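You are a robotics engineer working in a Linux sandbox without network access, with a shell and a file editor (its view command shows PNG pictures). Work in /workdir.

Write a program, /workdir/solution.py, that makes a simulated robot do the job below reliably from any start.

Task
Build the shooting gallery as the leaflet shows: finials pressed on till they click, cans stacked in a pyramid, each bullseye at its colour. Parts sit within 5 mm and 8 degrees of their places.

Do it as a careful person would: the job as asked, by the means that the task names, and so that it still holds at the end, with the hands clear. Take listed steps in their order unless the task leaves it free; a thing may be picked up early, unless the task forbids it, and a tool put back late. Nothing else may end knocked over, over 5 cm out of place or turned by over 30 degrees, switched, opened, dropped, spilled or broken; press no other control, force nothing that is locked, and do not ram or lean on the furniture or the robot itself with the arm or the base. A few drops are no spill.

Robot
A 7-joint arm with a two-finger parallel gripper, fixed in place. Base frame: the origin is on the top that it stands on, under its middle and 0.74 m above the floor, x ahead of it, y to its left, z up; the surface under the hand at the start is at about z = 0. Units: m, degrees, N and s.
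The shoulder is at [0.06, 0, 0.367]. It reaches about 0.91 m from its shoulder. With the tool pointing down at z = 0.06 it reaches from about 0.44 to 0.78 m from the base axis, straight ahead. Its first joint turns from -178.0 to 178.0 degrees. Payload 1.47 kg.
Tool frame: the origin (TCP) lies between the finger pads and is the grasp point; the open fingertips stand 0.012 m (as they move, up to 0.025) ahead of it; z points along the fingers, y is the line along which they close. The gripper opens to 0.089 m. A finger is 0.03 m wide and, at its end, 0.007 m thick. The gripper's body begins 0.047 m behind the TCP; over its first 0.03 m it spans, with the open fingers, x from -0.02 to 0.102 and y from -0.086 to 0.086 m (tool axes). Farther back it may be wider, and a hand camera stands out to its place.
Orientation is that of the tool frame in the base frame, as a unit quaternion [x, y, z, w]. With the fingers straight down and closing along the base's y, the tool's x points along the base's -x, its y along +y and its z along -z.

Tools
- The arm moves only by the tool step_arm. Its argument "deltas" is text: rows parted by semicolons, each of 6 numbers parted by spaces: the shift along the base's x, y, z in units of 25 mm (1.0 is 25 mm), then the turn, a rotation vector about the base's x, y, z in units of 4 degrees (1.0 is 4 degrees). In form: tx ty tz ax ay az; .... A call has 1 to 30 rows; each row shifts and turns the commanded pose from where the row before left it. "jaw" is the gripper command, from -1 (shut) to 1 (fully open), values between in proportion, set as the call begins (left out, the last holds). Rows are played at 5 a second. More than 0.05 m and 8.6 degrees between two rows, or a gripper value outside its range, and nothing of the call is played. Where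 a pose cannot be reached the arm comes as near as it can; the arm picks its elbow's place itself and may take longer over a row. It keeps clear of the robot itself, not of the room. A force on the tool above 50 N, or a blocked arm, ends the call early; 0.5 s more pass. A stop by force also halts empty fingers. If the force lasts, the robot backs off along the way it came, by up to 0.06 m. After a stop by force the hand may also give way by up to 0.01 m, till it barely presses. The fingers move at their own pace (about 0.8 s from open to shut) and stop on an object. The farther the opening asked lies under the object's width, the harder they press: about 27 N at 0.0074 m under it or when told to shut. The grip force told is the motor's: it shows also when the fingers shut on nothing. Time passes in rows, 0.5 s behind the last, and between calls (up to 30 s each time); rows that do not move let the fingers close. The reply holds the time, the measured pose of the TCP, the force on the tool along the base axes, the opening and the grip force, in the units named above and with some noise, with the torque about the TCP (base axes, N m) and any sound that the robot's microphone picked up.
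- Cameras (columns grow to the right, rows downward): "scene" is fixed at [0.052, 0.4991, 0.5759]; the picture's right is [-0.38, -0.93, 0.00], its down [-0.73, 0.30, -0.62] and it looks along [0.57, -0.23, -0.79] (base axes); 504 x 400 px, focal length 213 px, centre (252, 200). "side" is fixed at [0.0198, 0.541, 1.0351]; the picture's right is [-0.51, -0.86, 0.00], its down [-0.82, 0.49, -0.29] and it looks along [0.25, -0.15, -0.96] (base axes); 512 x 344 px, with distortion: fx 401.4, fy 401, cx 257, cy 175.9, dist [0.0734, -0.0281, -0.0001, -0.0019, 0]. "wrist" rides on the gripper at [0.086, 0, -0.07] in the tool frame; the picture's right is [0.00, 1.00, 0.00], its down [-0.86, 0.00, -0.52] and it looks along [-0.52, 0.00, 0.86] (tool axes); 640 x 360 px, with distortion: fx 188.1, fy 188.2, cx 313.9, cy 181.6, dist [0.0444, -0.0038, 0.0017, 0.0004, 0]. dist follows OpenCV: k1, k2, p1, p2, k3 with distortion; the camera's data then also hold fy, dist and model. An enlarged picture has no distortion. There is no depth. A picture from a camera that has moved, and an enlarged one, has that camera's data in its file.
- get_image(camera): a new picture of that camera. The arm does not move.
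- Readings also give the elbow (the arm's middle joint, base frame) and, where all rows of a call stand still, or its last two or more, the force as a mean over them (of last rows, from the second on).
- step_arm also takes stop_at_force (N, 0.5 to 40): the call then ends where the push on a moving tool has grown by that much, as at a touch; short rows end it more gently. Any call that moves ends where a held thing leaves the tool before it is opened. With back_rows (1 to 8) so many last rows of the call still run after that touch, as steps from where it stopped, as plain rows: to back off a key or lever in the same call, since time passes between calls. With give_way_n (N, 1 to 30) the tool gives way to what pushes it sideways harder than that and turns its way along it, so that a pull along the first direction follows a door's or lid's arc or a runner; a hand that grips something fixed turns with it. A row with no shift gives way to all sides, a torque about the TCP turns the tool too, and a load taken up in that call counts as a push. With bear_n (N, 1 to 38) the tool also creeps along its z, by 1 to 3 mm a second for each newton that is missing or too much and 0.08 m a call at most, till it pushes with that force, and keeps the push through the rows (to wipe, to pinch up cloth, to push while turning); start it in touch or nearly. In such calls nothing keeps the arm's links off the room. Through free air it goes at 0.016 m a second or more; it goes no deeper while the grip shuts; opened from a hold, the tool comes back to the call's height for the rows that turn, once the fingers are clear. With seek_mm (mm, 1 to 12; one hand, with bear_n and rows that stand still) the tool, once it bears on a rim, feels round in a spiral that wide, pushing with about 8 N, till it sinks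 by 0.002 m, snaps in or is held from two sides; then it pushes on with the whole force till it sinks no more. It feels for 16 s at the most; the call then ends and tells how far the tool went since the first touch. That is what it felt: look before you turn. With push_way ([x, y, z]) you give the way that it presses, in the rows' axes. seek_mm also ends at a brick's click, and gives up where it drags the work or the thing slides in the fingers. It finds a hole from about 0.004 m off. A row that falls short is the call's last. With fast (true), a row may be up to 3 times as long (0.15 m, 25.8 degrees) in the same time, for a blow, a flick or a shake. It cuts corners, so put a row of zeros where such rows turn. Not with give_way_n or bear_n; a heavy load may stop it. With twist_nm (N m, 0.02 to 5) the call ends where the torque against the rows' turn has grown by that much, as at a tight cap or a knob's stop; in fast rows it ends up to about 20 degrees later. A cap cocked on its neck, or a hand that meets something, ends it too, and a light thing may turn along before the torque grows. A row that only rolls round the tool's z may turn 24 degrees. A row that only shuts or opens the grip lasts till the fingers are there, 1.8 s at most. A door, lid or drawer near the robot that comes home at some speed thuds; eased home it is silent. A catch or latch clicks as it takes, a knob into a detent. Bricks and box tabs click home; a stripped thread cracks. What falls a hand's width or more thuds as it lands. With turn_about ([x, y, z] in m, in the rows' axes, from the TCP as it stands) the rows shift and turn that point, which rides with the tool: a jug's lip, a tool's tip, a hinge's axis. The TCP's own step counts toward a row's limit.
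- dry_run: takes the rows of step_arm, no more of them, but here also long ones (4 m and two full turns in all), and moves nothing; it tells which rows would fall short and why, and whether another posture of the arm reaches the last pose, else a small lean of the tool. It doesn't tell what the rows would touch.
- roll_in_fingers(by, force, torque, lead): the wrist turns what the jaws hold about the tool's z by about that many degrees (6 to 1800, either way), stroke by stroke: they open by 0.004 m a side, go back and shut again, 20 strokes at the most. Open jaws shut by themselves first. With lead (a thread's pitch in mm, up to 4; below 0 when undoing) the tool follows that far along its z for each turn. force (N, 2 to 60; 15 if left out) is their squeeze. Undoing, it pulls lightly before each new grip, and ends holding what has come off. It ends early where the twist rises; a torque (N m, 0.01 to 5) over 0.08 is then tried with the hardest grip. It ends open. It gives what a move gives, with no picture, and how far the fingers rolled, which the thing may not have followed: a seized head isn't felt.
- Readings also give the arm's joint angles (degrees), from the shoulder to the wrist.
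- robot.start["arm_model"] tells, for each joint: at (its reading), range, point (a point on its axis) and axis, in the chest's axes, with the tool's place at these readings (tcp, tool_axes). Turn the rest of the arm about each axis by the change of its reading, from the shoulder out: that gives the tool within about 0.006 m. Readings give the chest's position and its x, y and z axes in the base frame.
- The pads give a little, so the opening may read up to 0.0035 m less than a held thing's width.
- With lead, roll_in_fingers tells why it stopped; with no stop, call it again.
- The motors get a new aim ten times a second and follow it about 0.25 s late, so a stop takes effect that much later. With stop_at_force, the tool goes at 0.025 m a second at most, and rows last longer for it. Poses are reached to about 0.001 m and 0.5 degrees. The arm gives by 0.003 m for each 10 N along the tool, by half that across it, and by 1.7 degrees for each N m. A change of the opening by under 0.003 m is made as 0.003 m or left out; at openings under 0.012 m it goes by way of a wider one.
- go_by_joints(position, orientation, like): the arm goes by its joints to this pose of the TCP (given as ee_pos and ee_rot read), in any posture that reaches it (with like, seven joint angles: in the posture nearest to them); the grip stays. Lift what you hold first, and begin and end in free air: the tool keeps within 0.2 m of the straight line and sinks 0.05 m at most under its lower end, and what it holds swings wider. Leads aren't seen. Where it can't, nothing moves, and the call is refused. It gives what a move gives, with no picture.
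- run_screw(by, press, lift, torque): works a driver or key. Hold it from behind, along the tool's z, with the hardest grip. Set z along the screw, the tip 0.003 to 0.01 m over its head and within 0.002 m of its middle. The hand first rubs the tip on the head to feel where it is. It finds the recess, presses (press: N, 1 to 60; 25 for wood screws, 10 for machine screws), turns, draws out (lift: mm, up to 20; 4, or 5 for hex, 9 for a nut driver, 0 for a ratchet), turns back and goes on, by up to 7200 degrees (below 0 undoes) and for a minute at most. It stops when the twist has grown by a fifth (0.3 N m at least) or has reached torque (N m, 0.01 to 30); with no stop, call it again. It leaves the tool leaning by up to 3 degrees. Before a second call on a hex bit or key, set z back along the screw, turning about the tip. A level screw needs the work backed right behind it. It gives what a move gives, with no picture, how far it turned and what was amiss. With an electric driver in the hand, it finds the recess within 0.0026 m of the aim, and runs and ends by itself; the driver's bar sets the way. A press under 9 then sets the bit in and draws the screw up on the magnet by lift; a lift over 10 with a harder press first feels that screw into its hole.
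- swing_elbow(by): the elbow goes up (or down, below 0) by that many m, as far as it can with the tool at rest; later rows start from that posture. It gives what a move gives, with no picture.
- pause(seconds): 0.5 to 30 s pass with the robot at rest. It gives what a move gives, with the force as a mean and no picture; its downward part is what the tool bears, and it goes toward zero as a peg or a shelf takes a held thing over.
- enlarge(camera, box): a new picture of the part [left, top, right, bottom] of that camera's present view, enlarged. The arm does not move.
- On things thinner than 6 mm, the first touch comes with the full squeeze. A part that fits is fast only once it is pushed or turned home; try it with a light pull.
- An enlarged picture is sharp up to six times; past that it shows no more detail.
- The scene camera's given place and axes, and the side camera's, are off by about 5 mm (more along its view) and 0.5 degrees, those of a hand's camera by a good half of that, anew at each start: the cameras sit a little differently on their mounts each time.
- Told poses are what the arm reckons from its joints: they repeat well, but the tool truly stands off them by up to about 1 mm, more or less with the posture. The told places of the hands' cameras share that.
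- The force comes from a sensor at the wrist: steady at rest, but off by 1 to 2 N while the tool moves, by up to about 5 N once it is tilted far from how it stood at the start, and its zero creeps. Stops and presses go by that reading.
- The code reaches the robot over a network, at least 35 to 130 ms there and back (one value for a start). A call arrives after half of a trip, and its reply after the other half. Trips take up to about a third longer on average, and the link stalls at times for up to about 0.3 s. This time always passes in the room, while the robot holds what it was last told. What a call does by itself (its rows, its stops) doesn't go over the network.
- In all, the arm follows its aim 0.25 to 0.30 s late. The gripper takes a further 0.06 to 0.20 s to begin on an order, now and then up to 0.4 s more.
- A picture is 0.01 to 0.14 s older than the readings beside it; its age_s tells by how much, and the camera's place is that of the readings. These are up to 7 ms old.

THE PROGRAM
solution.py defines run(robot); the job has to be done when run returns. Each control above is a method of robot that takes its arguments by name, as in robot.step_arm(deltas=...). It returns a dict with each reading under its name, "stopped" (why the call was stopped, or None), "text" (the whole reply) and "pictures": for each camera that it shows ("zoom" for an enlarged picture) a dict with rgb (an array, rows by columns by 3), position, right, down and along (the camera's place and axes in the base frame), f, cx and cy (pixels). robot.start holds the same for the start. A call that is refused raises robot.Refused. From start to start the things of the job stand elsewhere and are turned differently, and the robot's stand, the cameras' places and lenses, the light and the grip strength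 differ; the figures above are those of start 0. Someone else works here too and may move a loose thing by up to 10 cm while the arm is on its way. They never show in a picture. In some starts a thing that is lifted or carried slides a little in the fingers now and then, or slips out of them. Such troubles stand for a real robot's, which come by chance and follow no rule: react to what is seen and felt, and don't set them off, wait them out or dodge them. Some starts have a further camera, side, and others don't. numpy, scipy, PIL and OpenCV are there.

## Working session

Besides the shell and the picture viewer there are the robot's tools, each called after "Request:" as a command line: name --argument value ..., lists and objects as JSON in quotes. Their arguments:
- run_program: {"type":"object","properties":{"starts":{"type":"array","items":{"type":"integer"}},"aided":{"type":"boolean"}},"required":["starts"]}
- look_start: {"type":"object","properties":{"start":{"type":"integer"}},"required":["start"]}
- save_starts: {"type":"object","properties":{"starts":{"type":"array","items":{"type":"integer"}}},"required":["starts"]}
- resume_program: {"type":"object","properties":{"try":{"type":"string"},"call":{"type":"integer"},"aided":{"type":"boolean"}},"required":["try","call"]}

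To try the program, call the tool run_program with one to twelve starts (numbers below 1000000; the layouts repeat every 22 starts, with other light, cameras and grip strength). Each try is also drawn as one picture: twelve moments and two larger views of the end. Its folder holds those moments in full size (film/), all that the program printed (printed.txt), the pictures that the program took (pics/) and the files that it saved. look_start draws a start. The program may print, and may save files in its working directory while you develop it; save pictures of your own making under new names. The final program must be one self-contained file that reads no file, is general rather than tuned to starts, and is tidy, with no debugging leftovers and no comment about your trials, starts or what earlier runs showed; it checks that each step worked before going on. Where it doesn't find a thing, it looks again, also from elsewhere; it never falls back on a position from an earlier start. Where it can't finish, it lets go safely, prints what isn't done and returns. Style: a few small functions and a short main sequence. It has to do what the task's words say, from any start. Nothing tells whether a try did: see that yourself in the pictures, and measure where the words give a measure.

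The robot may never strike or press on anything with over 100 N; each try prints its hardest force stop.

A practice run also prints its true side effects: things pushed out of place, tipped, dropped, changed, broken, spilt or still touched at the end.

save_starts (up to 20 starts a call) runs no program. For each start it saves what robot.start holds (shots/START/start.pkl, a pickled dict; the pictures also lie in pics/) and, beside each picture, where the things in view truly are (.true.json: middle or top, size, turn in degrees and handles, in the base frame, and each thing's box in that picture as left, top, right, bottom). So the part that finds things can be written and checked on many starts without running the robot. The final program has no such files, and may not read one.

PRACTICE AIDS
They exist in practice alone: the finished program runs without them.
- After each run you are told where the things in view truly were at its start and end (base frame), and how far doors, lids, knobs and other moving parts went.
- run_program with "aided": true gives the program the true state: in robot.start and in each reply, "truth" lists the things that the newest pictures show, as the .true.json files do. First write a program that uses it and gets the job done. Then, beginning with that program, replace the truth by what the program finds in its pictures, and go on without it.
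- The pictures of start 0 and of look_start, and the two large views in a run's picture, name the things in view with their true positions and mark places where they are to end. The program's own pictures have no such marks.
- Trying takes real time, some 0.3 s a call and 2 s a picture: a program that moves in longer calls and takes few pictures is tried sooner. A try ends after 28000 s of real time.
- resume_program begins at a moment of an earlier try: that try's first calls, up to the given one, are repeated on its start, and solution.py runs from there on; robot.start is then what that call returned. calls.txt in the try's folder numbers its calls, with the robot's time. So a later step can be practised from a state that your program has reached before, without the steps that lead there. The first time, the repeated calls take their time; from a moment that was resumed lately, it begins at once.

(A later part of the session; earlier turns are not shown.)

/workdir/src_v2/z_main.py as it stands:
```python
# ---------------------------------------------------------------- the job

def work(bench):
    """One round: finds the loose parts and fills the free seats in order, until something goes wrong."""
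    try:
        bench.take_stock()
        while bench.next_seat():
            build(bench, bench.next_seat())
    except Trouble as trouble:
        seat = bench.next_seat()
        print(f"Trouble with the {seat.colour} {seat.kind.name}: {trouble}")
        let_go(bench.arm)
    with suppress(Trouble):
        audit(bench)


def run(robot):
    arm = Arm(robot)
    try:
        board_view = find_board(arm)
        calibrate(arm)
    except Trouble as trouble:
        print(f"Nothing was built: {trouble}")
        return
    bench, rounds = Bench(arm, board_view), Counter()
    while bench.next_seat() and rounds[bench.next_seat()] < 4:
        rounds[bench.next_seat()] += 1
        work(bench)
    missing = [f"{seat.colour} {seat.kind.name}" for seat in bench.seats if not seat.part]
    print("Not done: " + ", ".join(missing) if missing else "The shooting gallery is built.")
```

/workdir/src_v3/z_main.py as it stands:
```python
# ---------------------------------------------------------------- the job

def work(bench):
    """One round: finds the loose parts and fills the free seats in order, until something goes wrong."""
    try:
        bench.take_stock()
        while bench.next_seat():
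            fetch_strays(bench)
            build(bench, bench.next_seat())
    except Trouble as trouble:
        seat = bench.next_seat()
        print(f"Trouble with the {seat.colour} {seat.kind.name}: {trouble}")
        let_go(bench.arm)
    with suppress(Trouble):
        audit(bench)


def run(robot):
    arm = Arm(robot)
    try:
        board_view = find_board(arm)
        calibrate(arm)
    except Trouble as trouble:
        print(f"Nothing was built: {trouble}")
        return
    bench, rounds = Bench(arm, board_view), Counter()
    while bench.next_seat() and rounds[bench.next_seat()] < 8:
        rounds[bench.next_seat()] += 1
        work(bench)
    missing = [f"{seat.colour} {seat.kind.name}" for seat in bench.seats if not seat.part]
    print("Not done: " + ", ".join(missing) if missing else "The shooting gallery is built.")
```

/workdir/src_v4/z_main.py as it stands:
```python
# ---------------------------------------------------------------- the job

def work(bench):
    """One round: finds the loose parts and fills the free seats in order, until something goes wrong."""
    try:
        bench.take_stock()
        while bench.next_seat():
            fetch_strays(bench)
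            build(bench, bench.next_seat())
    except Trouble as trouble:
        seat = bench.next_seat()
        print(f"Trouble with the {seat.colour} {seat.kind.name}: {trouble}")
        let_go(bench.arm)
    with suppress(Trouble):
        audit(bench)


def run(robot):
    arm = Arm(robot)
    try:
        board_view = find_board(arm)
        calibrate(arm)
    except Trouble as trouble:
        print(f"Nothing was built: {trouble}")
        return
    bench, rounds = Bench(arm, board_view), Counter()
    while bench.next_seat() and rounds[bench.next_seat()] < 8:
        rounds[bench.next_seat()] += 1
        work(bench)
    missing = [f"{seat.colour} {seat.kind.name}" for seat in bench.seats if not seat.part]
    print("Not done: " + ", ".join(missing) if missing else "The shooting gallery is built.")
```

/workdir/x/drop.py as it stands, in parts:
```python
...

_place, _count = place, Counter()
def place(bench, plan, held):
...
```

```bash
cd /workdir && cat src/e_setup.py src/g_search.py src/h_bench.py
```

```text
# ---------------------------------------------------------------- finding the board and calibrating the camera

def correlate(layer, points, weights, step):
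    """For each cell of a level grid, the weighted sum of the layer at these offsets."""
    cells = np.rint(points[:, :2] / step).astype(int)
    reach = np.abs(cells).max()
    kernel = np.zeros((2 * reach + 1, 2 * reach + 1), np.float32)
    np.add.at(kernel, (cells[:, 1] + reach, cells[:, 0] + reach), weights)
    return cv2.filter2D(layer.astype(np.float32), -1, kernel, borderType=cv2.BORDER_CONSTANT)


def board_guesses(view, reach, yaws):
    """Poses at which the view shows a wooden board on a blue mat, the likeliest first."""
    step = reach / 150
    grid = level_grid(span(reach), span(reach), 18, step)
    yellowness, seen = hues(view.sample(view.project(grid)))[..., 1], view.sees(grid)
    woodiness = seen * np.tanh(5 * (yellowness - np.percentile(yellowness[seen], [1, 97]).mean()))
    points = level_grid(span(380), (-155, 175), 0, step).reshape(-1, 3)
    mat, board, block = (box(xs, ys, span(1)).distance(points) < 0 for xs, ys in (
        (span(350), (-122, 175)), (span(148), span(83)), (span(54), span(18))))
    areas = [(0.3, ~mat), (0.7, board & ~block), (-0.8, mat & ~board), (-0.2, block)]
    weights = sum(weight * area / area.sum() for weight, area in areas)
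    guesses = []
    for yaw in yaws:
        score = correlate(woodiness, apply(turn(z=yaw), points), weights, step)
        x, y, _ = grid.reshape(-1, 3)[score.argmax()]
        guesses.append((score.max(), at(x, y, 11) @ turn(z=yaw)))
    return [pose for _, pose in sorted(guesses, key=lambda guess: -guess[0])]


def viewpoint(arm, x, y, height, yaws, lean=0):
    """A hand pose from which the camera, at this height, looks down on the place.

    The first of the headings is preferred, unless the arm would then have to keep far off.
    """
    solids, options = ROOM + LEAFLET + [solid.put(inv(arm.kit)) for solid in STAND], []
    for yaw in yaws:
        wanted = at(x, y, height) @ turn(z=yaw) @ at(height * np.tan(np.radians(13 + lean / 2))) @ turn(y=lean)
        hand = arm.within_reach(wanted @ at(*-MOUNT[:3, 3]), 25)
        points, radii = hand_cloud(round(WIDEST))
        awkward = abs(arm.swing(hand)) > 150 or clearance(apply(hand, points), solids, radii) < 20
        options.append((1000 * awkward + 80 * (yaw != yaws[0]) + norm(apply(hand, MOUNT[:3, 3]) - wanted[:3, 3]), hand))
    return min(options, key=lambda option: option[0])[1]


def find_board(arm):
    """Sets the arm's kit frame from a fixed camera's picture, and checks it from above."""
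    arm.move(at(z=max(340 - arm.hand[2, 3], 0)) @ arm.hand, jaw=1)
    arm.untwist()
    for name in ("scene", "side", "wrist"):
        if name not in arm.robot.start["pictures"]:
            continue
        picture = arm.robot.get_image(camera=name)["pictures"][name]
        arm.kit = board_guesses(View(picture, told_camera(picture)), 900, range(-180, 180, 3))[0]
        arm.move(viewpoint(arm, 0, 0, 365, [arm.outward(np.eye(4))]), 40)
        arm.raise_elbow()
        view = arm.look()
        guess = board_guesses(view, 450, np.r_[-6:7:2, 174:187:2])[0] @ at(z=-11)
        pose, quality = fit([view], BOARD_SHAPES, guess, [5, 5, 8, 0, 0, 2])
        print('board', name, difference(np.eye(4), guess), difference(np.eye(4), pose), quality)  # dev
        if quality > 0.6:
            arm.kit = arm.kit @ pose
            return View(view.picture, inv(pose) @ view.camera)
    raise Trouble("the base board was not found")


def sightings(view, shapes, pose):
    """Points of the shapes, the pixels at which their edges are seen, and the edges' normals."""
    pose, quality = fit([view], shapes, pose, [4, 4, 4, 0.4, 0.4, 0.6])
    print('sighting', difference(np.eye(4), pose), quality)  # dev
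    found = []
    for mark in gather([view], shapes, pose, 0.8):
        shift, distinct = nearest_edges(mark)
        found.append([a[distinct] for a in (mark.points, mark.pixels + shift[:, None] * mark.normals, mark.normals)])
    return [view, *map(np.concatenate, zip(*found))]


def pad_shapes(opening):
    """The tip edges and the far edges of the pads' inner faces, for wide open jaws."""
    def straight(points, _):
        return (np.abs(points[:, 0]) < 10) & (points[:, 2] < 14) | (points[:, 0] < -15) & (points[:, 2] > 17)
    return [Shape(corners(span(15.7), [side * (opening / 2 + 0.7)], [13.2, 36]), "dark", straight) for side in (-1, 1)]


def calibrate(arm):
    """Works out where the camera sits on the hand, and where the board lies, from three sides."""
    board, pads, shapes = [], [], pad_shapes(arm.opening)
    for swing in (-100, 0, 100):
        arm.move(viewpoint(arm, 0, -25, 245, [arm.outward(np.eye(4)) - swing]), 40)
        arm.raise_elbow()
        arm.open_to(WIDEST)
        board.append(sightings(arm.look(corners(span(100), (-78, 20), [18])), BOARD_SHAPES, np.eye(4)))
        picture = arm.look(apply(arm.hand, np.concatenate([shape.points for shape in shapes]))).picture
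        pads.append(sightings(View(picture, arm.mount), shapes, np.eye(4)))

    def corrections(values):
        return arm.mount @ motion(values[:6]), motion([*values[6:9], 0, 0, values[9]])

    def misses(values):
        mount, kit = corrections(values)
        cameras = [inv(kit) @ view.hand @ mount for view, *_ in board] + [mount] * len(pads)
        gaps = [((view.project(points, camera) - pixels) * normals).sum(1) / view.scale(points) / 0.2
                for (view, points, pixels, normals), camera in zip(board + pads, cameras)]
        return np.concatenate([*gaps, values[:3] / 3, values[3:6] / 0.3])

    start = least_squares(misses, np.zeros(10), loss="soft_l1").x
    result = least_squares(misses, start, loss="cauchy")
    arm.mount, kit = corrections(result.x)
    arm.kit = arm.kit @ kit
    print('calibrated', result.x, 'rms', np.median(np.abs(result.fun)) * 0.2, 'kit', difference(np.eye(4), arm.kit))  # dev


# ---------------------------------------------------------------- searching for parts

PALETTE = {"wood": (160, 0.07, 0.33), "brown": (80, 0.22, 0.48), "mat": (95, -0.17, -0.05), "black": (35, -0.05, 0),
           "white": (170, -0.05, 0.06), "orange": (80, 0.6, 0.9), "red": (85, 0.8, 0.5), "yellow": (110, 0.14, 0.8),
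           "green": (65, -0.65, 0.22), "teal": (95, -0.5, -0.16), "blue": (80, -0.28, -0.6)}
CELL, STOREY = 3, 6


def white_balance(view):
    """Gains that give the board its own colour."""
    points = level_grid(span(100), (25, 70), BOARD_TOP, 5).reshape(-1, 3)
    columns, rows = np.rint(view.project(points[view.sees(points)])).astype(int).T
    return np.array([180, 170, 125]) / np.median(view.picture["rgb"][rows, columns], axis=0)


def colour_shares(view, gains):
    """For each colour of the palette, how much each pixel is like it.

    Wood and white count for less where the background has that colour anyway, but a post's coarse grain tells it apart.
    """
    values = tones(cv2.GaussianBlur(view.picture["rgb"], (0, 0), 0.8) * gains)
    pixels = np.concatenate([0.2 * np.log(values[..., :1] + 10), hues(values)], -1)
    palette = np.array([(0.2 * np.log(light + 10), *hue) for light, *hue in PALETTE.values()], np.float32)
    gaps = (palette ** 2).sum(1)[:, None, None] - 2 * np.tensordot(palette, pixels, (1, 2))
    shares = np.exp((gaps.min(0) - gaps) / 0.012)
    shares = dict(zip(PALETTE, shares / shares.sum(0)))
    light = cv2.GaussianBlur(values[..., 0], (0, 0), 2)
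    grain = np.clip(cv2.GaussianBlur(np.abs(values[..., 0] - light), (0, 0), 3) / (light + 10) / 0.035, 0.3, 1)
    shares["wood"] = (shares["wood"] + shares["brown"]) * np.where(view.mask(MAT) & ~view.mask(SURROUND), 1, grain)
    shares["white"] = shares["white"] * np.where(view.mask(LABEL), 0.35, 1)
    shares["orange"] = shares["orange"] + shares["white"]
    return shares


def dot_colours(view, gains):
    """The colours of the dots on the board, from left to right."""
    columns, rows = np.rint(view.project(corners(DOTS, [-68], [BOARD_TOP]))).astype(int).T
    shares = colour_shares(view, gains)
    return max(permutations(("yellow", "red", "blue", "green")),
               key=lambda order: sum(shares[colour][row, column] ** 0.2 for colour, row, column in zip(order, rows, columns)))


class Survey:
    """Several views of the table, and the colours on which they agree at each place and height."""

    def __init__(self, views, gains):
        self.views = [View(view.picture, view.camera, view.hand, view.blockers) for view in views]
        self.grid = level_grid(span(570), (-370, 390), 0, CELL)
        self.grid[..., 2] = ground(self.grid)
        self.doubts = [np.dstack([(-100 * np.log(0.1 + 0.9 * share)).round().astype(np.uint8)
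                                  for share in colour_shares(view, gains).values()]) for view in views]
        self.own, self.blocked, self.layers = [view.blockers for view in views], -1, {}

    def block(self, solids):
        """Takes into account that these solids hide what is behind them."""
        if len(solids) != self.blocked:
            for view, own in zip(self.views, self.own):
                view.blockers = [*own, *solids]
            self.blocked, self.layers = len(solids), {}

    def likeness(self, points):
        """For each colour: near 1 where all views show it, and about 0.1 where none does."""
        logs, weights = np.full((len(points), len(PALETTE)), 5, np.float32), np.full(len(points), 0.02, np.float32)
        for view, doubt in zip(self.views, self.doubts):
            seen = np.flatnonzero(view.sees(points))
            x, y, z = (view.camera[:3, 3] - points[seen]).T
            weight = ((z / np.sqrt(x * x + y * y + z * z)) ** 3 * min(1, view.picture["f"] / 400)).astype(np.float32)
            columns, rows = np.rint(view.project(points[seen])).astype(int).T
            logs[seen] += weight[:, None] * doubt[rows, columns]
            weights[seen] += weight
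        return dict(zip(PALETTE, np.exp(-logs.T / weights / 100).astype(np.float16)))

    def layer(self, colour, z):
        if z not in self.layers:
            self.layers[z] = self.likeness(self.grid.reshape(-1, 3) + [0, 0, z])
        return self.layers[z][colour].reshape(self.grid.shape[:2]).astype(np.float32)

    def filling(self, solid, colour):
        """For each cell, how well a colour fills the solid and ends round it, if it is put there."""
        skin = solid.skin(20)
        xs, ys = (np.arange(-reach, reach + 1) * CELL for reach in np.abs(skin[:, :2]).max(0) // CELL + 4)
        zs = range(int(skin[:, 2].min() + 1 + STOREY) // STOREY * STOREY - 1, int(skin[:, 2].max()) + 1, STOREY)
        gap = solid.distance(corners(xs, ys, zs)).reshape(len(xs), len(ys), -1).T
        inside, around = gap < -0.5, (gap > 3) & (gap < 10)
        kernels = inside / inside.sum() - around / around.sum()
        return sum(cv2.filter2D(self.layer(colour, z), -1, kernel) for z, kernel in zip(zs, kernels))

    def guesses(self, kind, colour, allowed, count):
        """For the likeliest places, yields a score and the poses that such a part could have there."""
        scores = {rest: np.array([self.filling(kind.solids[0].put(turn(z=yaw) @ rest.pose), colour) for yaw in rest.yaws])
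                  for rest in kind.rests}
        best = np.max([score.max(0) for score in scores.values()], axis=0)
        peaks = np.argwhere((best == maximum_filter(best, 7)) & (best > 0.12))
        for peak in sorted(map(tuple, peaks), key=lambda peak: -best[peak])[:80]:
            near, poses = tuple(slice(max(index - 3, 0), index + 4) for index in peak), []
            for rest, score in scores.items():
                cells = score[(slice(None), *near)].reshape(len(score), -1)
                top = cells.max(1)
                distinct = top == maximum_filter(top, 1 + 2 * (25 // rest.yaws.step), mode="wrap")
                poses += [at(*self.grid[near].reshape(-1, 3)[cells[i].argmax()]) @ turn(z=rest.yaws[i]) @ rest.pose
                          for i in np.flatnonzero(distinct & (top > 0.7 * best[peak]))]
            print('   peak', round(float(best[peak]), 2), self.grid[peak], len(poses)) if VERBOSE else 0  # dev
            poses = list(filter(allowed, poses))
            if poses and count:
                count -= 1
                yield best[peak], poses

    def slanting(self, kind, colour, known):
        """Poses for a long part that may lie anyhow: along the line on which most of its colour lies, rolled in steps."""
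        body, level = kind.solids[0], kind.rests[-1].pose
        points = np.concatenate([(self.grid + [0, 0, z])[self.layer(colour, z) > 0.6] for z in range(5, 150, 2 * STOREY)])
        points = points[np.min([solid.distance(points) for solid in known], axis=0) > 4]
        if len(points) < 300:
            return []
        line = max((points[(norm(np.cross(points - a, b - a), axis=1) < 22 * norm(b - a))
                           & (norm(points - (a + b) / 2, axis=1) < body.half.max() + 25)]
                    for a, b in np.random.default_rng(0).choice(points, (1000, 2))), key=len)
        way = long_axis(line)
        middle = at(*line.mean(0)) @ turn(z=heading(way)) @ turn(y=-np.degrees(np.arcsin(way[2])))
        return [kind.righted(middle @ turn(z=yaw) @ turn(x=roll) @ at(*-(level @ body.pose)[:3, 3]) @ level)
                for yaw in ANY_WAY for roll in range(0, 360, 30)]

    def refine(self, kind, colour, pose, views, propped):
        """How well the edges and the colour bear a pose out, and the pose fitted to the views."""
        rest, cloud = kind.rest(pose), kind.cloud(pose)[::7]
        views = [view for view in views if view.picture["f"] > 220 and view.sees(cloud).mean() > 0.15]
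        twist = rest.yaws.step / 2 if len(rest.yaws) > 1 else 0
        spread = [7, 7, 8, 14, 8, twist + 2] if propped else [7, 7, 0.7, 0, 0, twist]
        for share in (1, 0.5):
            pose, quality = fit(views, rest.shapes, pose, share * np.array(spread), pose @ inv(rest.pose))
            if quality < 0.25:
                break
        cloud = kind.cloud(pose)
        if (cloud[:, 2] - ground(cloud)).min() < -4:
            quality /= 2
        core = Solid(pose @ kind.solids[0].pose, kind.solids[0].half - 1.5, kind.solids[0].round)
        agreement = float(self.likeness(core.skin(4))[colour].mean())
        print('          q %.2f a %.2f' % (quality, agreement), difference(np.eye(4), pose).round()) if VERBOSE > 1 else 0  # dev
        return quality * min(1.0, 1.6 * agreement) - 0.08 * propped, kind.righted(pose) if propped else pose

    def rank(self, kind, colour, poses, views, propped=False):
        return sorted((self.refine(kind, colour, pose, views, propped) for pose in poses), key=lambda result: -result[0])


VERBOSE = False  # dev
# ---------------------------------------------------------------- what is where

HEADINGS = (90, -90, 45, 135, 0, 180, -45, -135)
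ON_MAT = [(-270, -30), (-270, 150), (-90, 150), (-90, -30), (90, -30), (90, 150), (270, 150), (270, -30)]
OFF_MAT = [(330, 290), (-330, 290), (-450, 200), (-450, -30), (-420, -250), (-170, -250), (50, -250), (350, -250)]


class Bench:
    """The arm, the room and the parts, as far as they are known."""

    def __init__(self, arm, board_view):
        self.arm, self.gains, self.parts, self.holders = arm, white_balance(board_view), [], []
        self.failed_picks, self.leaflet = [], LEAFLET
        self.fixed = ROOM + [solid.put(inv(arm.kit)) for solid in STAND]
        self.seats = building_order(1 if arm.shoulder[0] > 0 else -1, dot_colours(board_view, self.gains))

    def solids(self, without=None, but=GROUND):
        """All that is in the way, without one part and some of the room."""
        parts = [solid for part in self.parts if part is not without for solid in part.solids]
        return [solid for solid in self.fixed + self.leaflet + self.holders + parts if solid not in but]

    def next_seat(self):
        return next((seat for seat in self.seats if not seat.part), None)

    def loose(self, kind, colour):
        seated = [seat.part for seat in self.seats]
        return [part for part in self.parts if (part.kind, part.colour) == (kind, colour) and part not in seated]

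    def strays(self):
        """The finials that have rolled to the edge of the arm's reach."""
        return [part for part in self.loose(FINIAL, "white") if self.arm.spare(at(*part.pose[:3, 3])) < -60]

    def route(self, end, load):
        """Legs that lead up, across and down, no higher than is needed to pass everything."""
        arm, routes = self.arm, []
        start, solids = arm.hand, self.solids(load[0] if load else None, but=())
        points, radii = hand_cloud(round(arm.opening))
        if load:
            cloud = load[0].kind.cloud(load[1])
            points, radii = np.r_[points, cloud], np.r_[radii, np.zeros(len(cloud))]

        def gap(poses, drift=0):
            return min(min(clearance(apply(pose, points), solids, radii), arm.forearm_gap(pose, solids, drift)) for pose in poses)

        for aside, rise in product(((0, 0), (0, 55), (-20, 0), (20, 0), (0, 20), (0, -20)), range(0, 260, 15)):
            height, out = max(start[2, 3], end[2, 3]) + rise, at(*aside) @ start
            tops = [at(z=height - pose[2, 3]) @ pose for pose in (out, end)]
            if max(map(tilt, tops)) > 25 and norm(difference(start, end)) > 40:
                tops[1:1] = map(levelled, tops)
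            stops = [start, out, *map(arm.within_reach, tops), end]
            legs = [arm.between(a, b, 15) for a, b in zip(stops, stops[1:])]
            legs[2:-1] = [[arm.within_reach(pose) for leg in legs[2:-1] for pose in leg]]
            across = gap(legs[2], 80)
            worst = min(across, gap(legs[0] + legs[1] + legs[3])) if across > -3 else across
            routes.append((min(across / 10, worst, 1) - (norm(aside) + rise) / 5000, worst, legs))
            if across >= 10 and worst >= 1:
                break
        _, worst, legs = max(routes, key=lambda route: route[0])
        print('travel', '%d/%d' % aside if any(aside) else 0, rise, round(_, 2), round(worst, 1), end[:3, 3])  # dev
        if worst < -3:
            raise NoRoom("there is no free way for the hand")
        return [[*leg[::-2][::-1], leg[-1]] for leg in legs]

    def go(self, end, load):
        out, up, across, down = self.route(end, load)
        poses = out + up
        for stage in np.array_split(across, len(across) // 14 + 1):
            must(self.arm.follow([*poses, *stage]))
            self.arm.raise_elbow()
            poses = []
        must(self.arm.follow(down))

    def travel(self, end, opening=None, load=None):
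        """Brings the hand to a pose, either with this opening or with a load: a part and its pose in the hand.

        A wrist that has flipped over is first turned back, high up in free air.
        """
        arm = self.arm
        if opening and opening < arm.opening - 2:
            arm.open_to(opening)
        if abs(arm.reading["joint angles"][4]) > 100:
            self.go(at(*arm.shoulder[:2], 330) @ turn(z=arm.outward(np.eye(4))) @ at(380), load)
            arm.untwist()
        self.go(end, load)
        if opening and opening > arm.opening + 2:
            arm.open_to(opening)

    def look(self, points, without=None):
        """One close picture of the points, or two if they stretch far."""
        arm = self.arm
        whole = View(arm.lens, arm.hand @ arm.mount)
        points = points[whole.sees(points)]
        if len(points) < 2:
            return []
        rows = whole.project(points)[:, 1]
        groups = [rows <= rows.mean(), rows > rows.mean()] if np.ptp(rows) > 170 else [rows > 0]
        views = [arm.look(points[group]) for group in groups]
        for view in views:
            view.blockers += self.solids(without)
        return views

    def look_down(self, x, y, points):
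        """A close and a wide picture from above a place, or none if the hand cannot get there."""
        try:
            self.travel(viewpoint(self.arm, x, y, 330, HEADINGS, -20), WIDEST)
        except NoRoom:
            return []
        return [self.arm.look(points), self.arm.look()]

    def inspect(self, survey, kind, colour, poses):
        """Looks at a doubtful place from three sides, and also tries the part propped up on something."""
        cloud, views = np.concatenate([kind.cloud(pose) for pose in poses]), []
        (x, y, _), frame = cloud.mean(0), corners(*zip(cloud.min(0) - 12, cloud.max(0) + 12))
        for right, back in ((-75, -45), (75, -45), (0, 80)):
            views += self.look_down(x + right, min(y + back, 190), frame)[:1]
        for view in views:
            view.blockers += self.solids()
        fits = survey.rank(kind, colour, poses, views)
        if fits[0][0] < 0.85:
            fits += survey.rank(kind, colour, [at(z=4) @ pose for _, pose in fits[:8]], views, True)
        fits.sort(key=lambda result: -result[0])
        print('inspect', kind.name, colour, round(x), round(y), ' '.join('%d:%.2f' % (kind.rests.index(kind.rest(p)), q) for q, p in fits[:5])); _shot(views, kind.rest(fits[0][1]).shapes, fits[0][1])  # dev
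        return fits

    def room_for(self, kind, pose):
        """Whether such a part could have this pose, given what is known to be there."""
        others = self.solids(but=GROUND + self.holders)
        return np.mean(np.min([solid.distance(kind.cloud(pose)) for solid in others], axis=0) < 1) < 0.25

    def accept(self, kind, colour, fits, least):
        """Adds the part to the known ones if its best fit is good enough."""
        merit, pose = fits[0]
        if merit < least or not self.room_for(kind, pose):
            return False
        rivals = [pose]
        for worth, other in fits:
            if worth > 0.65 * merit and all(norm(difference(other, same)) > 25 for r in rivals for same in kind.alike(r)):
                rivals.append(other)
        self.parts.append(Part(kind, colour, pose, rivals[1:5]))
        print('find', kind.name, colour, '%.2f' % merit, 'rest', kind.rests.index(kind.rest(pose)), difference(np.eye(4), kind.stance(pose)).round(), ' '.join('%d:%.2f' % (kind.rests.index(kind.rest(p)), q) for q, p in fits[1:4]), 'rivals', len(rivals) - 1)  # dev
        return True

    def find(self, survey, kind, colour, earlier, inspections):
        """Looks for as many parts of this sort as are still needed. Returns whether all were found."""
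        seats, doubtful = [seat for seat in self.seats if (seat.kind, seat.colour, seat.part) == (kind, colour, None)], []
        survey.block([TUB] + [solid for solid in self.solids(but=ROOM) if solid.bounds[1][2] > 70])
        guesses = chain(survey.guesses(kind, colour, lambda pose: self.room_for(kind, pose), len(seats) + 7),
                        ((0.3, [thing.pose]) for thing in [*earlier, self.next_seat()]
                         if (thing.kind, thing.colour) == (kind, colour) and self.room_for(kind, thing.pose)))
        for score, poses in guesses:
            fits = survey.rank(kind, colour, poses, survey.views)
            print('      ', ' '.join('%d:%.2f' % (kind.rests.index(kind.rest(p)), q) for q, p in fits[:8])) if VERBOSE else 0  # dev
            if not self.accept(kind, colour, fits, 0.58 if tilt(fits[0][1]) < 1 else 0.8):
                doubtful.append((score + fits[0][0], [pose for _, pose in fits[:3]] + poses))
            if len(self.loose(kind, colour)) == len(seats):
                return True
        if inspections and kind in LONG and (poses := survey.slanting(kind, colour, self.solids(but=[TABLE, MAT]))):
            doubtful.append((np.inf, [pose for _, pose in survey.rank(kind, colour, poses, survey.views, True)[:4]]))
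        for _, poses in sorted(doubtful, key=lambda place: -place[0])[:inspections]:
            if len(self.loose(kind, colour)) < len(seats) and self.room_for(kind, poses[0]):
                self.accept(kind, colour, self.inspect(survey, kind, colour, poses), 0.5)
        return len(self.loose(kind, colour)) == len(seats)

    def take_stock(self):
        """Forgets where the loose parts were and finds them anew, the large ones first.

        If one is missing, the rest of the table is searched, too, and doubtful places are inspected.
        """
        earlier, views, seated = self.parts, [], [seat.part for seat in self.seats if seat.part]
        sorts = sorted({(seat.kind, seat.colour) for seat in self.seats if not seat.part},
                       key=lambda sort: (-norm(sort[0].solids[0].half), sort[1]))
        farther = [place for place in OFF_MAT if norm(place - self.arm.shoulder[:2]) > 270]
        for places, inspections in ((ON_MAT, 0), (farther, 5)):
            views += [view for x, y in places for view in self.look_down(x, y, corners(span(190, x), span(115, y), [0]))]
            _pk.dump(([(v.picture, v.camera, v.hand) for v in views], self.arm.kit, self.arm.mount), open('survey.pkl', 'wb')); _pk.dump(([(v.picture, v.camera, v.hand) for v in views], self.arm.kit, self.arm.mount, [(self.seats.index(s), s.part.pose) for s in self.seats if s.part]), open('s%04d.pkl' % len(_log), 'wb')) if inspections else 0  # dev
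            shift, _ = fit(views[1::2], [LEAFLET_OUTLINE], np.eye(4), [25, 6, 0, 0, 0, 1.5], at(0, 198))
            print('leaflet', difference(at(0, 198), shift @ at(0, 198)), _)  # dev
            survey, self.parts, self.leaflet = Survey(views, self.gains), list(seated), [solid.put(shift) for solid in LEAFLET]
            if all([self.find(survey, kind, colour, earlier, inspections) for kind, colour in sorts]):
                break
        self.holders = self.holders or [solid.put(part.pose) for part in self.parts for solid in part.kind.holder]
```

```bash
cd /workdir && cat src/i_plan.py src/j_steps.py
```

```text
# ---------------------------------------------------------------- choosing a grip

HOVER, SLACK, LONGEST_DROP = 35, 12, 10


@dataclass(eq=False)
class Plan:
    """The hand's pose at the pick, its pose on the part from then on, where the part is to go, and how far it drops."""
    cost: float
    part: Part
    pick: np.ndarray
    grip: np.ndarray
    seat: Seat
    drop: float

    @property
    def width(self):
        return self.part.kind.width(self.grip)


def release_opening(width):
    return max(width + 4, 13)


def way_out(hand):
    """The direction in which the hand leaves a part: upward, or along the fingers if these lie level."""
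    return hand[:3, 2] if tilt(hand) > 70 else np.array([0, 0, 1])


def reach_cost(arm, hand):
    """How awkward a pose of the hand is for the arm."""
    spare, swing = min(arm.spare(at(z=rise) @ hand) for rise in (0, 60)), abs(arm.swing(hand))
    if spare < 0 or swing > 158:
        return np.inf
    straight = np.clip((20 - arm.bend(hand)) / 7, 0, 4) if tilt(hand) > 20 else 0
    return 2 * np.exp(-spare / 12) + (swing / 135) ** 6 + swing / 900 + (tilt(hand) / 65) ** 4 + straight


def room_cost(arm, hand, width, opening, solids, limit):
    """How tight it is for the hand to come down to a pose, and whether its camera's sight is blocked."""
    clouds = hand_cloud(round(width)), hand_cloud(round(opening))
    if min(clearance(apply(hand, points), GROUND, radii) for points, radii in clouds) < 0.8:
        return np.inf
    way = way_out(hand)
    line = np.linspace(apply(hand, MOUNT[:3, 3]) + HOVER * way, hand[:3, 3] + 20 * way, 25)
    (points, radii), gap, blind = clouds[1], arm.forearm_gap(hand, solids), 2.5 * (clearance(line, solids) < 6)
    for rise in (0, 12, 25, 45, 70, 110):
        if gap >= 1 and blind + 6 * np.exp(-gap / 2) < limit:
            gap = min(gap, clearance(apply(hand, points) + rise * way, solids, radii))
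    return blind + 6 * np.exp(-gap / 2) if gap >= 1 else np.inf


def best_hand(bench, part, hands, width, opening, limit):
    """The cost and the number of the best of these hand poses, if it costs less than the limit."""
    solids, best = bench.solids(part), (limit, None)
    for cost, number in sorted((reach_cost(bench.arm, hand), n) for n, hand in enumerate(hands)):
        if cost < best[0]:
            cost += room_cost(bench.arm, hands[number], width, opening, solids, best[0] - cost)
            best = (cost, number) if cost < best[0] else best
    return best


def grip_options(kind, pose):
    """Yields the costs of the grips on a part, each as it is made and as it is once the part lies square in the jaws.

    Askew jaws stay higher, to keep off the ground, but on a wide, flat part they go deeper, to catch both its edges.
    """
    rest = kind.rest(pose)
    options = [(cost + abs(roll) / 2.5, tips, roll) for (tips, cost), roll in product(rest.grips, rest.rolls)]
    for cost, tips, roll in sorted(options, key=lambda option: option[0]):
        width = kind.width(inv(rest.pose) @ tips)
        hand = tips @ at(z=-finger_rise(width))
        lever = -width / 2 if width > 30 else (width + SLACK) / 2
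        askew = moved(hand, [0, 0, abs(np.radians(roll)) * lever, roll, 0, 0])
        yield cost, inv(rest.pose) @ askew, inv(rest.pose) @ hand


def releases(kind, grip, seats, longest_drop):
    """The seats with the hand poses at which the part can be let go there, raised if the fingers need it."""
    hands = seats[0].pose @ np.array(kind.turns) @ grip
    found, floor = [], ground(seats[0].pose[:3, 3])
    for number in np.flatnonzero((np.abs(hands[:, 2, 1]) < 0.02) & (hands[:, 2, 2] > 0.42)):
        fingers = apply(hands[number], hand_cloud(round(kind.width(grip)))[0])
        drop = max(0, floor + 1.5 - fingers[:, 2].min()) if longest_drop else 0
        found += [(seat, drop, seat.pose @ kind.turns[number] @ grip) for seat in seats if drop <= longest_drop]
    return found


def choose_grip(bench, part, pose, seats, longest_drop=0):
    """The best plan that takes the part from this pose to one of the seats, or None."""
    kind, plan, limit, starts = part.kind, None, 14, part.kind.alike(pose)
    for cost, askew, grip in grip_options(kind, pose):
        picks = [start @ askew for start in starts] if seats and cost < limit else []
        ends = releases(kind, grip, seats, longest_drop) if any(bench.arm.spare(pick) >= 0 for pick in picks) else []
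        if not ends:
            continue
        width, cost = kind.width(grip), cost + min(drop for _, drop, _ in ends) / 5
        picks = [pick for pick in picks if all(np.abs(difference(pick, other)).max() > 4 for other in bench.failed_picks)]
        first, pick = best_hand(bench, part, picks, width, width + SLACK, limit - cost)
        if pick is None:
            continue
        hands = [at(z=drop) @ hand for _, drop, hand in ends]
        second, end = best_hand(bench, part, hands, width, release_opening(width), limit - cost - first)
        if end is not None:
            (seat, drop, hand), limit = ends[end], cost + first + second
            plan = Plan(limit, part, picks[pick], inv(seat.pose) @ hand, seat, drop)
    return plan


def stopovers(bench, part, rest):
    """Free places, on the mat or in front of it, at which the part could rest this way for a moment."""
    spots = corners(range(-300, 301, 20), [-175, *range(-90, 141, 20)], [0])
    spots[:, 2], solids, chosen = ground(spots), bench.solids(part, but=[TABLE, MAT]), []
    room = np.min([solid.distance(spots + [0, 0, 8]) for solid in solids], axis=0)
    costs = [norm(spot - part.pose[:3, 3]) / 500 - min(gap, 45) / 20 + abs(norm((spot - bench.arm.shoulder)[:2]) - 480) / 300
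             for spot, gap in zip(spots, room)]
    for spot in spots[np.argsort(costs)]:
        if all(norm(spot - other) > 70 for other in chosen):
            chosen.append(spot)
    poses = [at(*spot) @ turn(z=yaw) @ rest.pose for spot in chosen[:6] for yaw in range(0, 360, 45)[:len(rest.yaws)]]
    return [Seat(part.kind, part.colour, pose) for pose, cloud in zip(poses, map(part.kind.cloud, poses))
            if clearance(cloud, solids) > 8 and np.ptp(ground(cloud)) == 0]


def next_move(bench, part, pose, seat):
    """A plan that takes the part to its seat, or else tips it nearer to upright at a stopover.

    A slat that lies flat is laid across the posts, where its faces can be reached.
    """
    plan, rests = choose_grip(bench, part, pose, [seat]), part.kind.rests
    if part.kind is SLAT:
        return plan or choose_grip(bench, part, pose, [Seat(SLAT, part.colour, ACROSS_POSTS)])
    for rest in rests[:rests.index(part.kind.rest(pose))]:
        plan = plan or choose_grip(bench, part, pose, stopovers(bench, part, rest), LONGEST_DROP)
    return plan


def fetch_plan(bench, part):
    """A plan that brings a part to a stopover, as upright as can be done with ease."""
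    rests = part.kind.rests[:part.kind.rests.index(part.kind.rest(part.pose)) + 1]
    plans = [plan for rest in rests if (plan := choose_grip(bench, part, part.pose, stopovers(bench, part, rest), LONGEST_DROP))]
    if not plans:
        raise NoRoom("there is no way to grip it")
    return min(plans, key=lambda plan: max(plan.cost, 9))


def make_plan(bench, seat):
    """A plan for the nearest part that suits the seat, or for the one that bars the way to a stray finial.

    If need be, the part is first moved to where it is handier.
    """
    near = [*bench.strays(), seat][0].pose[:3, 3]
    parts = sorted(bench.loose(seat.kind, seat.colour), key=lambda part: norm(part.pose[:3, 3] - near))
    if not parts:
        raise Trouble("none was found")
    for part in parts:
        plan = next_move(bench, part, part.pose, seat)
        if plan:
            return plan
    for part in parts:
        spots = stopovers(bench, part, part.kind.rest(part.pose))
        while plan := choose_grip(bench, part, part.pose, spots):
            onward = next_move(bench, part, plan.seat.pose, seat)
            if onward and onward.cost < 7:
                return plan
            spots.remove(plan.seat)
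    raise NoRoom("there is no way to grip it")


def shove_plan(bench, part):
    """The hand's first and last pose as it pushes a long part lengthwise while there is room, or tips the beam off its side."""
    arm, cloud, across = bench.arm, part.kind.cloud(part.pose), part.kind is BEAM and tilt(part.pose) > 60
    solids, tall, options = bench.solids(part), bench.solids(part, but=GROUND + STOPS + bench.holders), []
    for yaw in ANY_WAY:
        frame = turn(z=heading(long_axis(cloud)) + yaw + 90 * across)
        x, y, z = coordinates(frame, cloud)
        rear = frame @ at(x.min() - 18, y[x < x.min() + 4].mean(), z[x < x.min() + 4].max())
        free = list(takewhile(lambda run: clearance(cloud + run * frame[:3, 0], tall) > -2, range(10, 40 if across else 200, 20)))
        for tips, cost in grips({-12: 0, -8: 0.5, -4.5: 2}, range(-45, 46, 15), (-7, 0, 7), (90, 270)):
            hands = [rear @ at(20 * step) @ tips for step in range(max(len(free), 2) + 1)]
            costs = list(takewhile(np.isfinite, (reach_cost(arm, hand) + room_cost(arm, hand, 0, 0, solids, 14) for hand in hands)))
            if len(costs) > 2:
                options.append((cost + max(costs) - min(len(free), len(costs) - 1), hands[0], hands[len(costs) - 1]))
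    if not options:
        raise NoRoom("there is no way to push it clear")
    return min(options, key=lambda option: option[0])[1:]


# ---------------------------------------------------------------- the steps

SLIDES = [(0.3, 0.3, 2, 0.2, 0.2, 0.2), (1, 0.3, 7, 0.3, 3, 0.3), (5, 0.5, 8, 1, 9, 1)]
FRONT = at(0, -220, 300) @ turn(z=-90) @ turn(y=25) @ at(*-MOUNT[:3, 3])


def sight(bench, part, spread, others=()):
    """Looks closely at a part and corrects its pose. The other poses are tried if the known ones fit poorly."""
    kind, views = part.kind, bench.look(part.kind.cloud(part.pose), part)

    def fitted(pose):
        rest = kind.rest(pose)
        twist = min(rest.yaws.step / 3, 12) if len(rest.yaws) > 1 else 0
        return fit(views, rest.shapes, pose, [*spread, twist], kind.stance(pose))

    fits = [fitted(pose) for pose in (part.pose, *part.rivals)]
    if max(quality for _, quality in fits) < 0.8:
        fits += map(fitted, others)
    best = np.argmax([quality + 0.03 * (number == 0) for number, (_, quality) in enumerate(fits)])
    pose, quality = fits.pop(best)
    print('sight', kind.name, difference(part.pose, pose), round(quality, 2), np.array(sorted(q for _, q in fits)[::-1][:4]), kind.rests.index(kind.rest(pose))); _shot(views, kind.rest(pose).shapes, pose)  # dev
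    if quality < 0.45 and shown(views, kind.rest(pose).shapes, pose):
        raise Trouble("it is not where it should be")
    part.pose, part.rivals = pose, [other for other, worth in fits if worth > 0.8 * quality][:4]


def above(hand, part):
    """The hand pose drawn back until the fingers are clear of the part."""
    way = way_out(hand)
    return at(*way * max(HOVER, ((part.kind.cloud(part.pose) - hand[:3, 3]) @ way).max() + 12)) @ hand


def approach(bench, planner):
    """Brings the open hand over the part that the planner chooses. Returns a plan that fits what is seen from there."""
    for _ in range(12):
        plan = planner()
        part, before = plan.part, plan.part.pose
        print('plan', part.kind.name, part.colour, 'rest', part.kind.rests.index(part.kind.rest(before)), 'cost', round(plan.cost, 1), 'grip', difference(np.eye(4), plan.grip).round(1), 'pick', plan.pick[:3, 3].round(), 'yaw', round(heading(plan.pick[:, 0])), 'tilt', round(tilt(plan.pick)), 'roll', round(np.degrees(plan.pick[2, 1])), round(bench.arm.spare(plan.pick)), 'seat' if plan.seat in bench.seats else plan.seat.pose[:3, 3])  # dev
        bench.travel(above(plan.pick, part), plan.width + SLACK)
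        sight(bench, part, [4, 4, 0.5, 0, 0], part.kind.ways(before) if part.kind in (FINIAL, CAN) else ())
        plan.pick = part.pose @ inv(before) @ plan.pick
        if norm(part.kind.cloud(part.pose) - part.kind.cloud(before), axis=1).max() < 4:
            if bench.arm.reaches(plan.pick):
                return plan
            bench.failed_picks.append(plan.pick)
    raise Trouble("the arm cannot reach it")


def pick(bench, plan):
    """Grips the part and lifts it off, or out of its guides. Returns its pose in the hand."""
    arm, offset = bench.arm, plan.part.pose[:3, 3] - plan.seat.pose[:3, 3]
    must(arm.move(at(*-5 * way_out(plan.pick)) @ above(plan.pick, plan.part)))
    if not arm.move(plan.pick, 5, stop_at_force=6):
        arm.settle(plan.pick, [0, 0, 0])
    x, y, z = (inv(arm.hand) @ plan.pick)[:3, 3]
    if norm([x, y, z]) > 3:
        raise Trouble("the fingers did not get round it")
    arm.open_to(0)
    print('closed', round(arm.opening, 1), np.array([x, y, z]), arm.reading['wrist_force'], arm.reading['torque'], arm.reading['finger_force'])  # dev
    if not arm.holds(plan.width):
        raise Trouble("the jaws did not close on it")
    guided = plan.seat.depth - offset[2] if norm(offset[:2]) < 10 else 0
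    must(arm.move(at(z=18 + max(guided, 0)) @ plan.pick, 5))
    print('lifted', round(arm.opening, 1), arm.reading['wrist_force'], arm.reading['torque'])  # dev
    if not arm.holds(plan.width):
        raise Trouble("it slipped out of the fingers")
    return at(x, 0, z) @ inv(plan.grip)


def aim(bench, part, held, seat):
    """Measures the part in the hand, where it may have slid, and its seat. Returns both poses."""
    kind, shapes = part.kind, part.kind.rest(seat.pose).shapes
    views = bench.look(np.concatenate([kind.cloud(bench.arm.hand @ held), *(shape.points for shape in seat.shapes)]), part)
    hand = views[0].hand if views else bench.arm.hand
    pivot = at(*apply(hand, [0, 0, 8])) @ turn(z=heading(hand[:, 1]) - 90)
    fits = [fit(views, shapes, hand @ held, spread, pivot) for spread in SLIDES]
    pose, quality = fits[np.argmax([quality - 0.06 * number for number, (_, quality) in enumerate(fits)])]
    print('in hand', difference(hand @ held, pose), [round(float(q), 2) for _, q in fits]); _shot(views, shapes, pose)  # dev
    if quality < 0.4 and shown(views, shapes, pose) and seat in bench.seats:
        raise Trouble("it cannot be made out in the hand")
    for view in views:
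        view.blockers += [solid.put(pose) for solid in kind.solids]
    shift, quality = fit(views, seat.shapes, np.eye(4), [1.2, 1.2, 0.3, 0, 0, 0])
    seat.shapes and (print('site', shift[:3, 3], round(quality, 2)), _shot(views, seat.shapes, shift, True))  # dev
    return inv(hand) @ pose, (shift if quality > 0.5 else np.eye(4)) @ seat.pose


def lower(arm, held, goal, seat, play):
    """Lines the part up over its goal and lets it down till it bears. Returns whether it got there, within the play."""
    hand, height = goal @ inv(held), seat.depth + (6 if seat.depth else play + 2.5)
    must(arm.move(at(z=height) @ hand, 10, stop_at_force=10))
    arm.settle(at(z=height) @ hand, held[:3, 3])
    print('lined up', difference(at(z=height) @ goal, arm.hand @ held))  # dev
    stop = arm.move(at(z=-play - seat.push * 0.35) @ hand, 3 if seat.depth < 30 else 5, stop_at_force=seat.push)
    print('lowered', difference(goal, arm.hand @ held), arm.reading['wrist_force'], arm.reading['torque'], round(arm.opening, 1), bool(stop))  # dev
    if seat.kind in (POST, BULLSEYE) and seat.depth and play < arm.hand[2, 3] - hand[2, 3] < seat.depth + 3:
        arm.play([STILL] * 5, bear_n=seat.push, seek_mm=3, push_way=[0, 0, -1])
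        print('sought', difference(goal, arm.hand @ held), arm.reading['wrist_force'], arm.reading['torque'], round(arm.opening, 1), arm.reading['text'][:400])  # dev
    return arm.hand[2, 3] - hand[2, 3] < play


def place(bench, plan, held):
    """Carries the part over its seat, lowers it until it is home, and lets go."""
    arm, part, seat = bench.arm, plan.part, plan.seat
    bench.travel(at(z=plan.drop + seat.depth + 30) @ seat.pose @ inv(held), load=(part, held))
    for x, y in ((0, 0), (0, 0), (1.2, 0), (-1.2, 0), (0, 1.2), (0, -1.2)):
        held, goal = aim(bench, part, held, seat)
        home = lower(arm, held, at(x, y, plan.drop) @ goal, seat, max(3.5, seat.depth / 10) if seat in bench.seats else 8)
        if not arm.holds(plan.width):
            raise Trouble("it slipped out of the fingers")
        if home:
            arm.open_to(release_opening(plan.width))
            part.pose, part.rivals = goal, []
            return must(arm.move(above(arm.hand, part), 10))
        must(arm.move(at(z=seat.depth + 30) @ goal @ inv(held), 10))
    raise Trouble("it does not go in")


def press_on(bench, part):
    """Presses on a finial with the shut fingertips, harder and harder, until it clicks."""
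    arm, hands = bench.arm, [at(*part.pose[:3, 3]) @ at(z=20) @ turned for turned in part.kind.turns]
    _, best = best_hand(bench, part, hands, 0, 0, np.inf)
    if best is None:
        raise Trouble("it cannot be reached from above")
    bench.travel(at(z=15) @ hands[best], 1)
    arm.heard = ""
    for force in (16, 24, 32, 40):
        if "snap" not in arm.heard:
            arm.move(at(z=-2 - 0.45 * force) @ hands[best], 3, stop_at_force=force)
            print('pressed', force, difference(hands[best], arm.hand), arm.reading['wrist_force'], round(arm.opening, 1), arm.heard)  # dev
    must(arm.move(at(z=HOVER) @ hands[best], 10))
    if "snap" not in arm.heard:
        raise Trouble("it does not click")


def put_back(bench, plan, held):
    """Sets a part that is still in the jaws down where it came from."""
    if bench.arm.holds(plan.width):
        bench.travel(at(z=HOVER) @ plan.pick, load=(plan.part, held))
        bench.arm.move(plan.pick, 5, stop_at_force=5)


def let_go(arm):
    """Lowers whatever is in the jaws until it bears, opens them and lifts the hand."""
    if arm.reading["finger_force"] > 8:
        if arm.opening > 3 and arm.reading["wrist_force"][2] < 2:
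            arm.move(at(z=-max(arm.hand[2, 3] - 6, 0)) @ arm.hand, 5, stop_at_force=3)
        arm.open_to(release_opening(arm.opening) + 4)
    arm.move(at(*way_out(arm.hand) * np.clip(200 - arm.hand[2, 3], 0, 50)) @ arm.hand, 10, stop_at_force=15)


def sits_right(bench, part, seat, tolerance):
    """Looks at a part from the front and tells whether it is in its seat."""
    sight(bench, part, [0.6, 0.6, 3, 1, 1] if seat.depth else [4, 4, 0.4, 0, 0])
    error = difference(seat.pose, part.pose)
    print('RESULT', part.kind.name, part.colour, error)  # dev
    return norm(error[:3]) < tolerance and norm(error[3:]) < 1.5 * tolerance


def carry(bench, planner):
    """Takes a part to the place that the planner chooses. Returns the plan."""
    plan = approach(bench, planner)
    bench.failed_picks.append(plan.pick)
    part, held = plan.part, pick(bench, plan)
    try:
        place(bench, plan, held)
    except Trouble:
        put_back(bench, plan, held)
        raise
    bench.failed_picks.pop()
    return plan


def fetch_strays(bench):
    """Brings stray finials in as soon as possible, before the gallery is in the way."""
    for part in bench.strays():
        with suppress(NoRoom):
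            carry(bench, lambda: fetch_plan(bench, part))


def shove_clear(bench, seat):
    """Pushes a fallen post, slat or beam out of a place where the jaws do not get hold of it, and finds it anew."""
    for part in bench.loose(seat.kind, seat.colour):
        if part.kind in LONG and tilt(part.pose) > 5 and part.pose[2, 3] < 100:
            first, last = shove_plan(bench, part)
            print('shove', first[:3, 3], last[:3, 3], heading(first[:, 0]), tilt(first))  # dev
            bench.travel(above(first, part), 1)
            bench.arm.move(first, 5, stop_at_force=5)
            bench.arm.move(at(*last[:3, 3] - first[:3, 3]) @ bench.arm.hand, 5, stop_at_force=10)
            must(bench.arm.move(at(z=HOVER) @ bench.arm.hand, 10))
            return bench.take_stock()


def build(bench, seat):
    """Fills a seat and checks the result. A part that sits amiss is taken up again."""
    for _ in range(7):
        plan = carry(bench, lambda: make_plan(bench, seat))
        if plan.seat is not seat:
            continue
        if seat.kind is FINIAL:
            press_on(bench, plan.part)
        bench.travel(bench.arm.within_reach(FRONT, 25), WIDEST)
        if sits_right(bench, plan.part, seat, 3.5) or seat.kind is FINIAL:
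            seat.part = plan.part
            return
    raise Trouble("it does not come to sit right")


def audit(bench):
    """Frees the seats of cans and bullseyes that are no longer in place."""
    seats = [seat for seat in bench.seats if seat.part and seat.kind in (CAN, BULLSEYE)]
    if seats:
        bench.travel(bench.arm.within_reach(FRONT, 25), WIDEST)
    for seat in seats:
        part, seat.part = seat.part, None
        with suppress(Trouble):
            seat.part = part if sits_right(bench, part, seat, 4.8) else None
```

```bash
cd /workdir && python3 - <<'E'
old=open('x/drop.py').read()
tail=old[old.index('_place, _count = place'):]
open('x/drop_tail.py','w').write('\n\n'+tail)
E
cat src/z_main.py x/drop_tail.py > x/drop.py && python3 build.py x/drop.py && timeout 500 python3 t7.py -q 1 4 2>&1 | tail -30
```

```text
1803 lines
start 1 [ 335. -237.  356.]
FETCH finial white r 1 c6.7 | pick [-356.  243.    2.] yaw 164 tilt 40 st 2 gap 4.7 | place [-293. -182.   -0.] yaw 115 tilt 40 gap 30 1.6s  
beam red r 0 c4.5 | pick [335.  61.   5.] yaw 90 tilt 9 st 84 gap 7.3 | place seat yaw 180 tilt 0 gap 13.8 1.4s  route(0/55,0,0.99,19.0)
start 4 [ 335. -237.  356.]
FETCH finial white r 1 c3.5 | pick [-349.  241.   -1.] yaw 160 tilt 35 st 2 gap 10.8 | place [-300. -165.   -0.] yaw 90 tilt 35 gap 30 1.5s  
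beam red r 0 c4.5 | pick [335.  61.   5.] yaw 90 tilt 9 st 84 gap 7.3 | place seat yaw 180 tilt 0 gap 13.8 1.4s  route(0/55,0,0.99,19.0)
```

```bash
cd /workdir && tail -30 x/drop.py | head -25 && grep -c "test drop" solution.py
```

```text
    try:
        board_view = find_board(arm)
        calibrate(arm)
    except Trouble as trouble:
        print(f"Nothing was built: {trouble}")
        return
    bench, rounds = Bench(arm, board_view), Counter()
    while bench.next_seat() and rounds[bench.next_seat()] < 8:
        rounds[bench.next_seat()] += 1
        work(bench, stuck=rounds[bench.next_seat()] in (3, 5, 7))
    missing = [f"{seat.colour} {seat.kind.name}" for seat in bench.seats if not seat.part]
    print("Not done: " + ", ".join(missing) if missing else "The shooting gallery is built.")


_place, _count = place, Counter()
def place(bench, plan, held):
    arm, seat = bench.arm, plan.seat
    rnd = np.random.default_rng(int(abs(arm.mount[0, 3]) * 1e4) + 1000 * (bench.seats.index(seat) if seat in bench.seats else 0))
    if seat in bench.seats and not _count[seat] and rnd.uniform() < (0.6 if seat.kind is not BEAM else 1):
        _count[seat] += 1
        legs = bench.route(at(z=plan.drop + seat.depth + 30) @ seat.pose @ inv(held), (plan.part, held))
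        poses = legs[0] + legs[1] + legs[2]
        n = int(len(poses) * rnd.uniform(0.25, 0.95))
        arm.follow(poses[:n]); arm.open_to(plan.width + 14)
        print('Trouble: test drop', plan.part.kind.name, difference(np.eye(4), arm.hand @ held).round())
1
```

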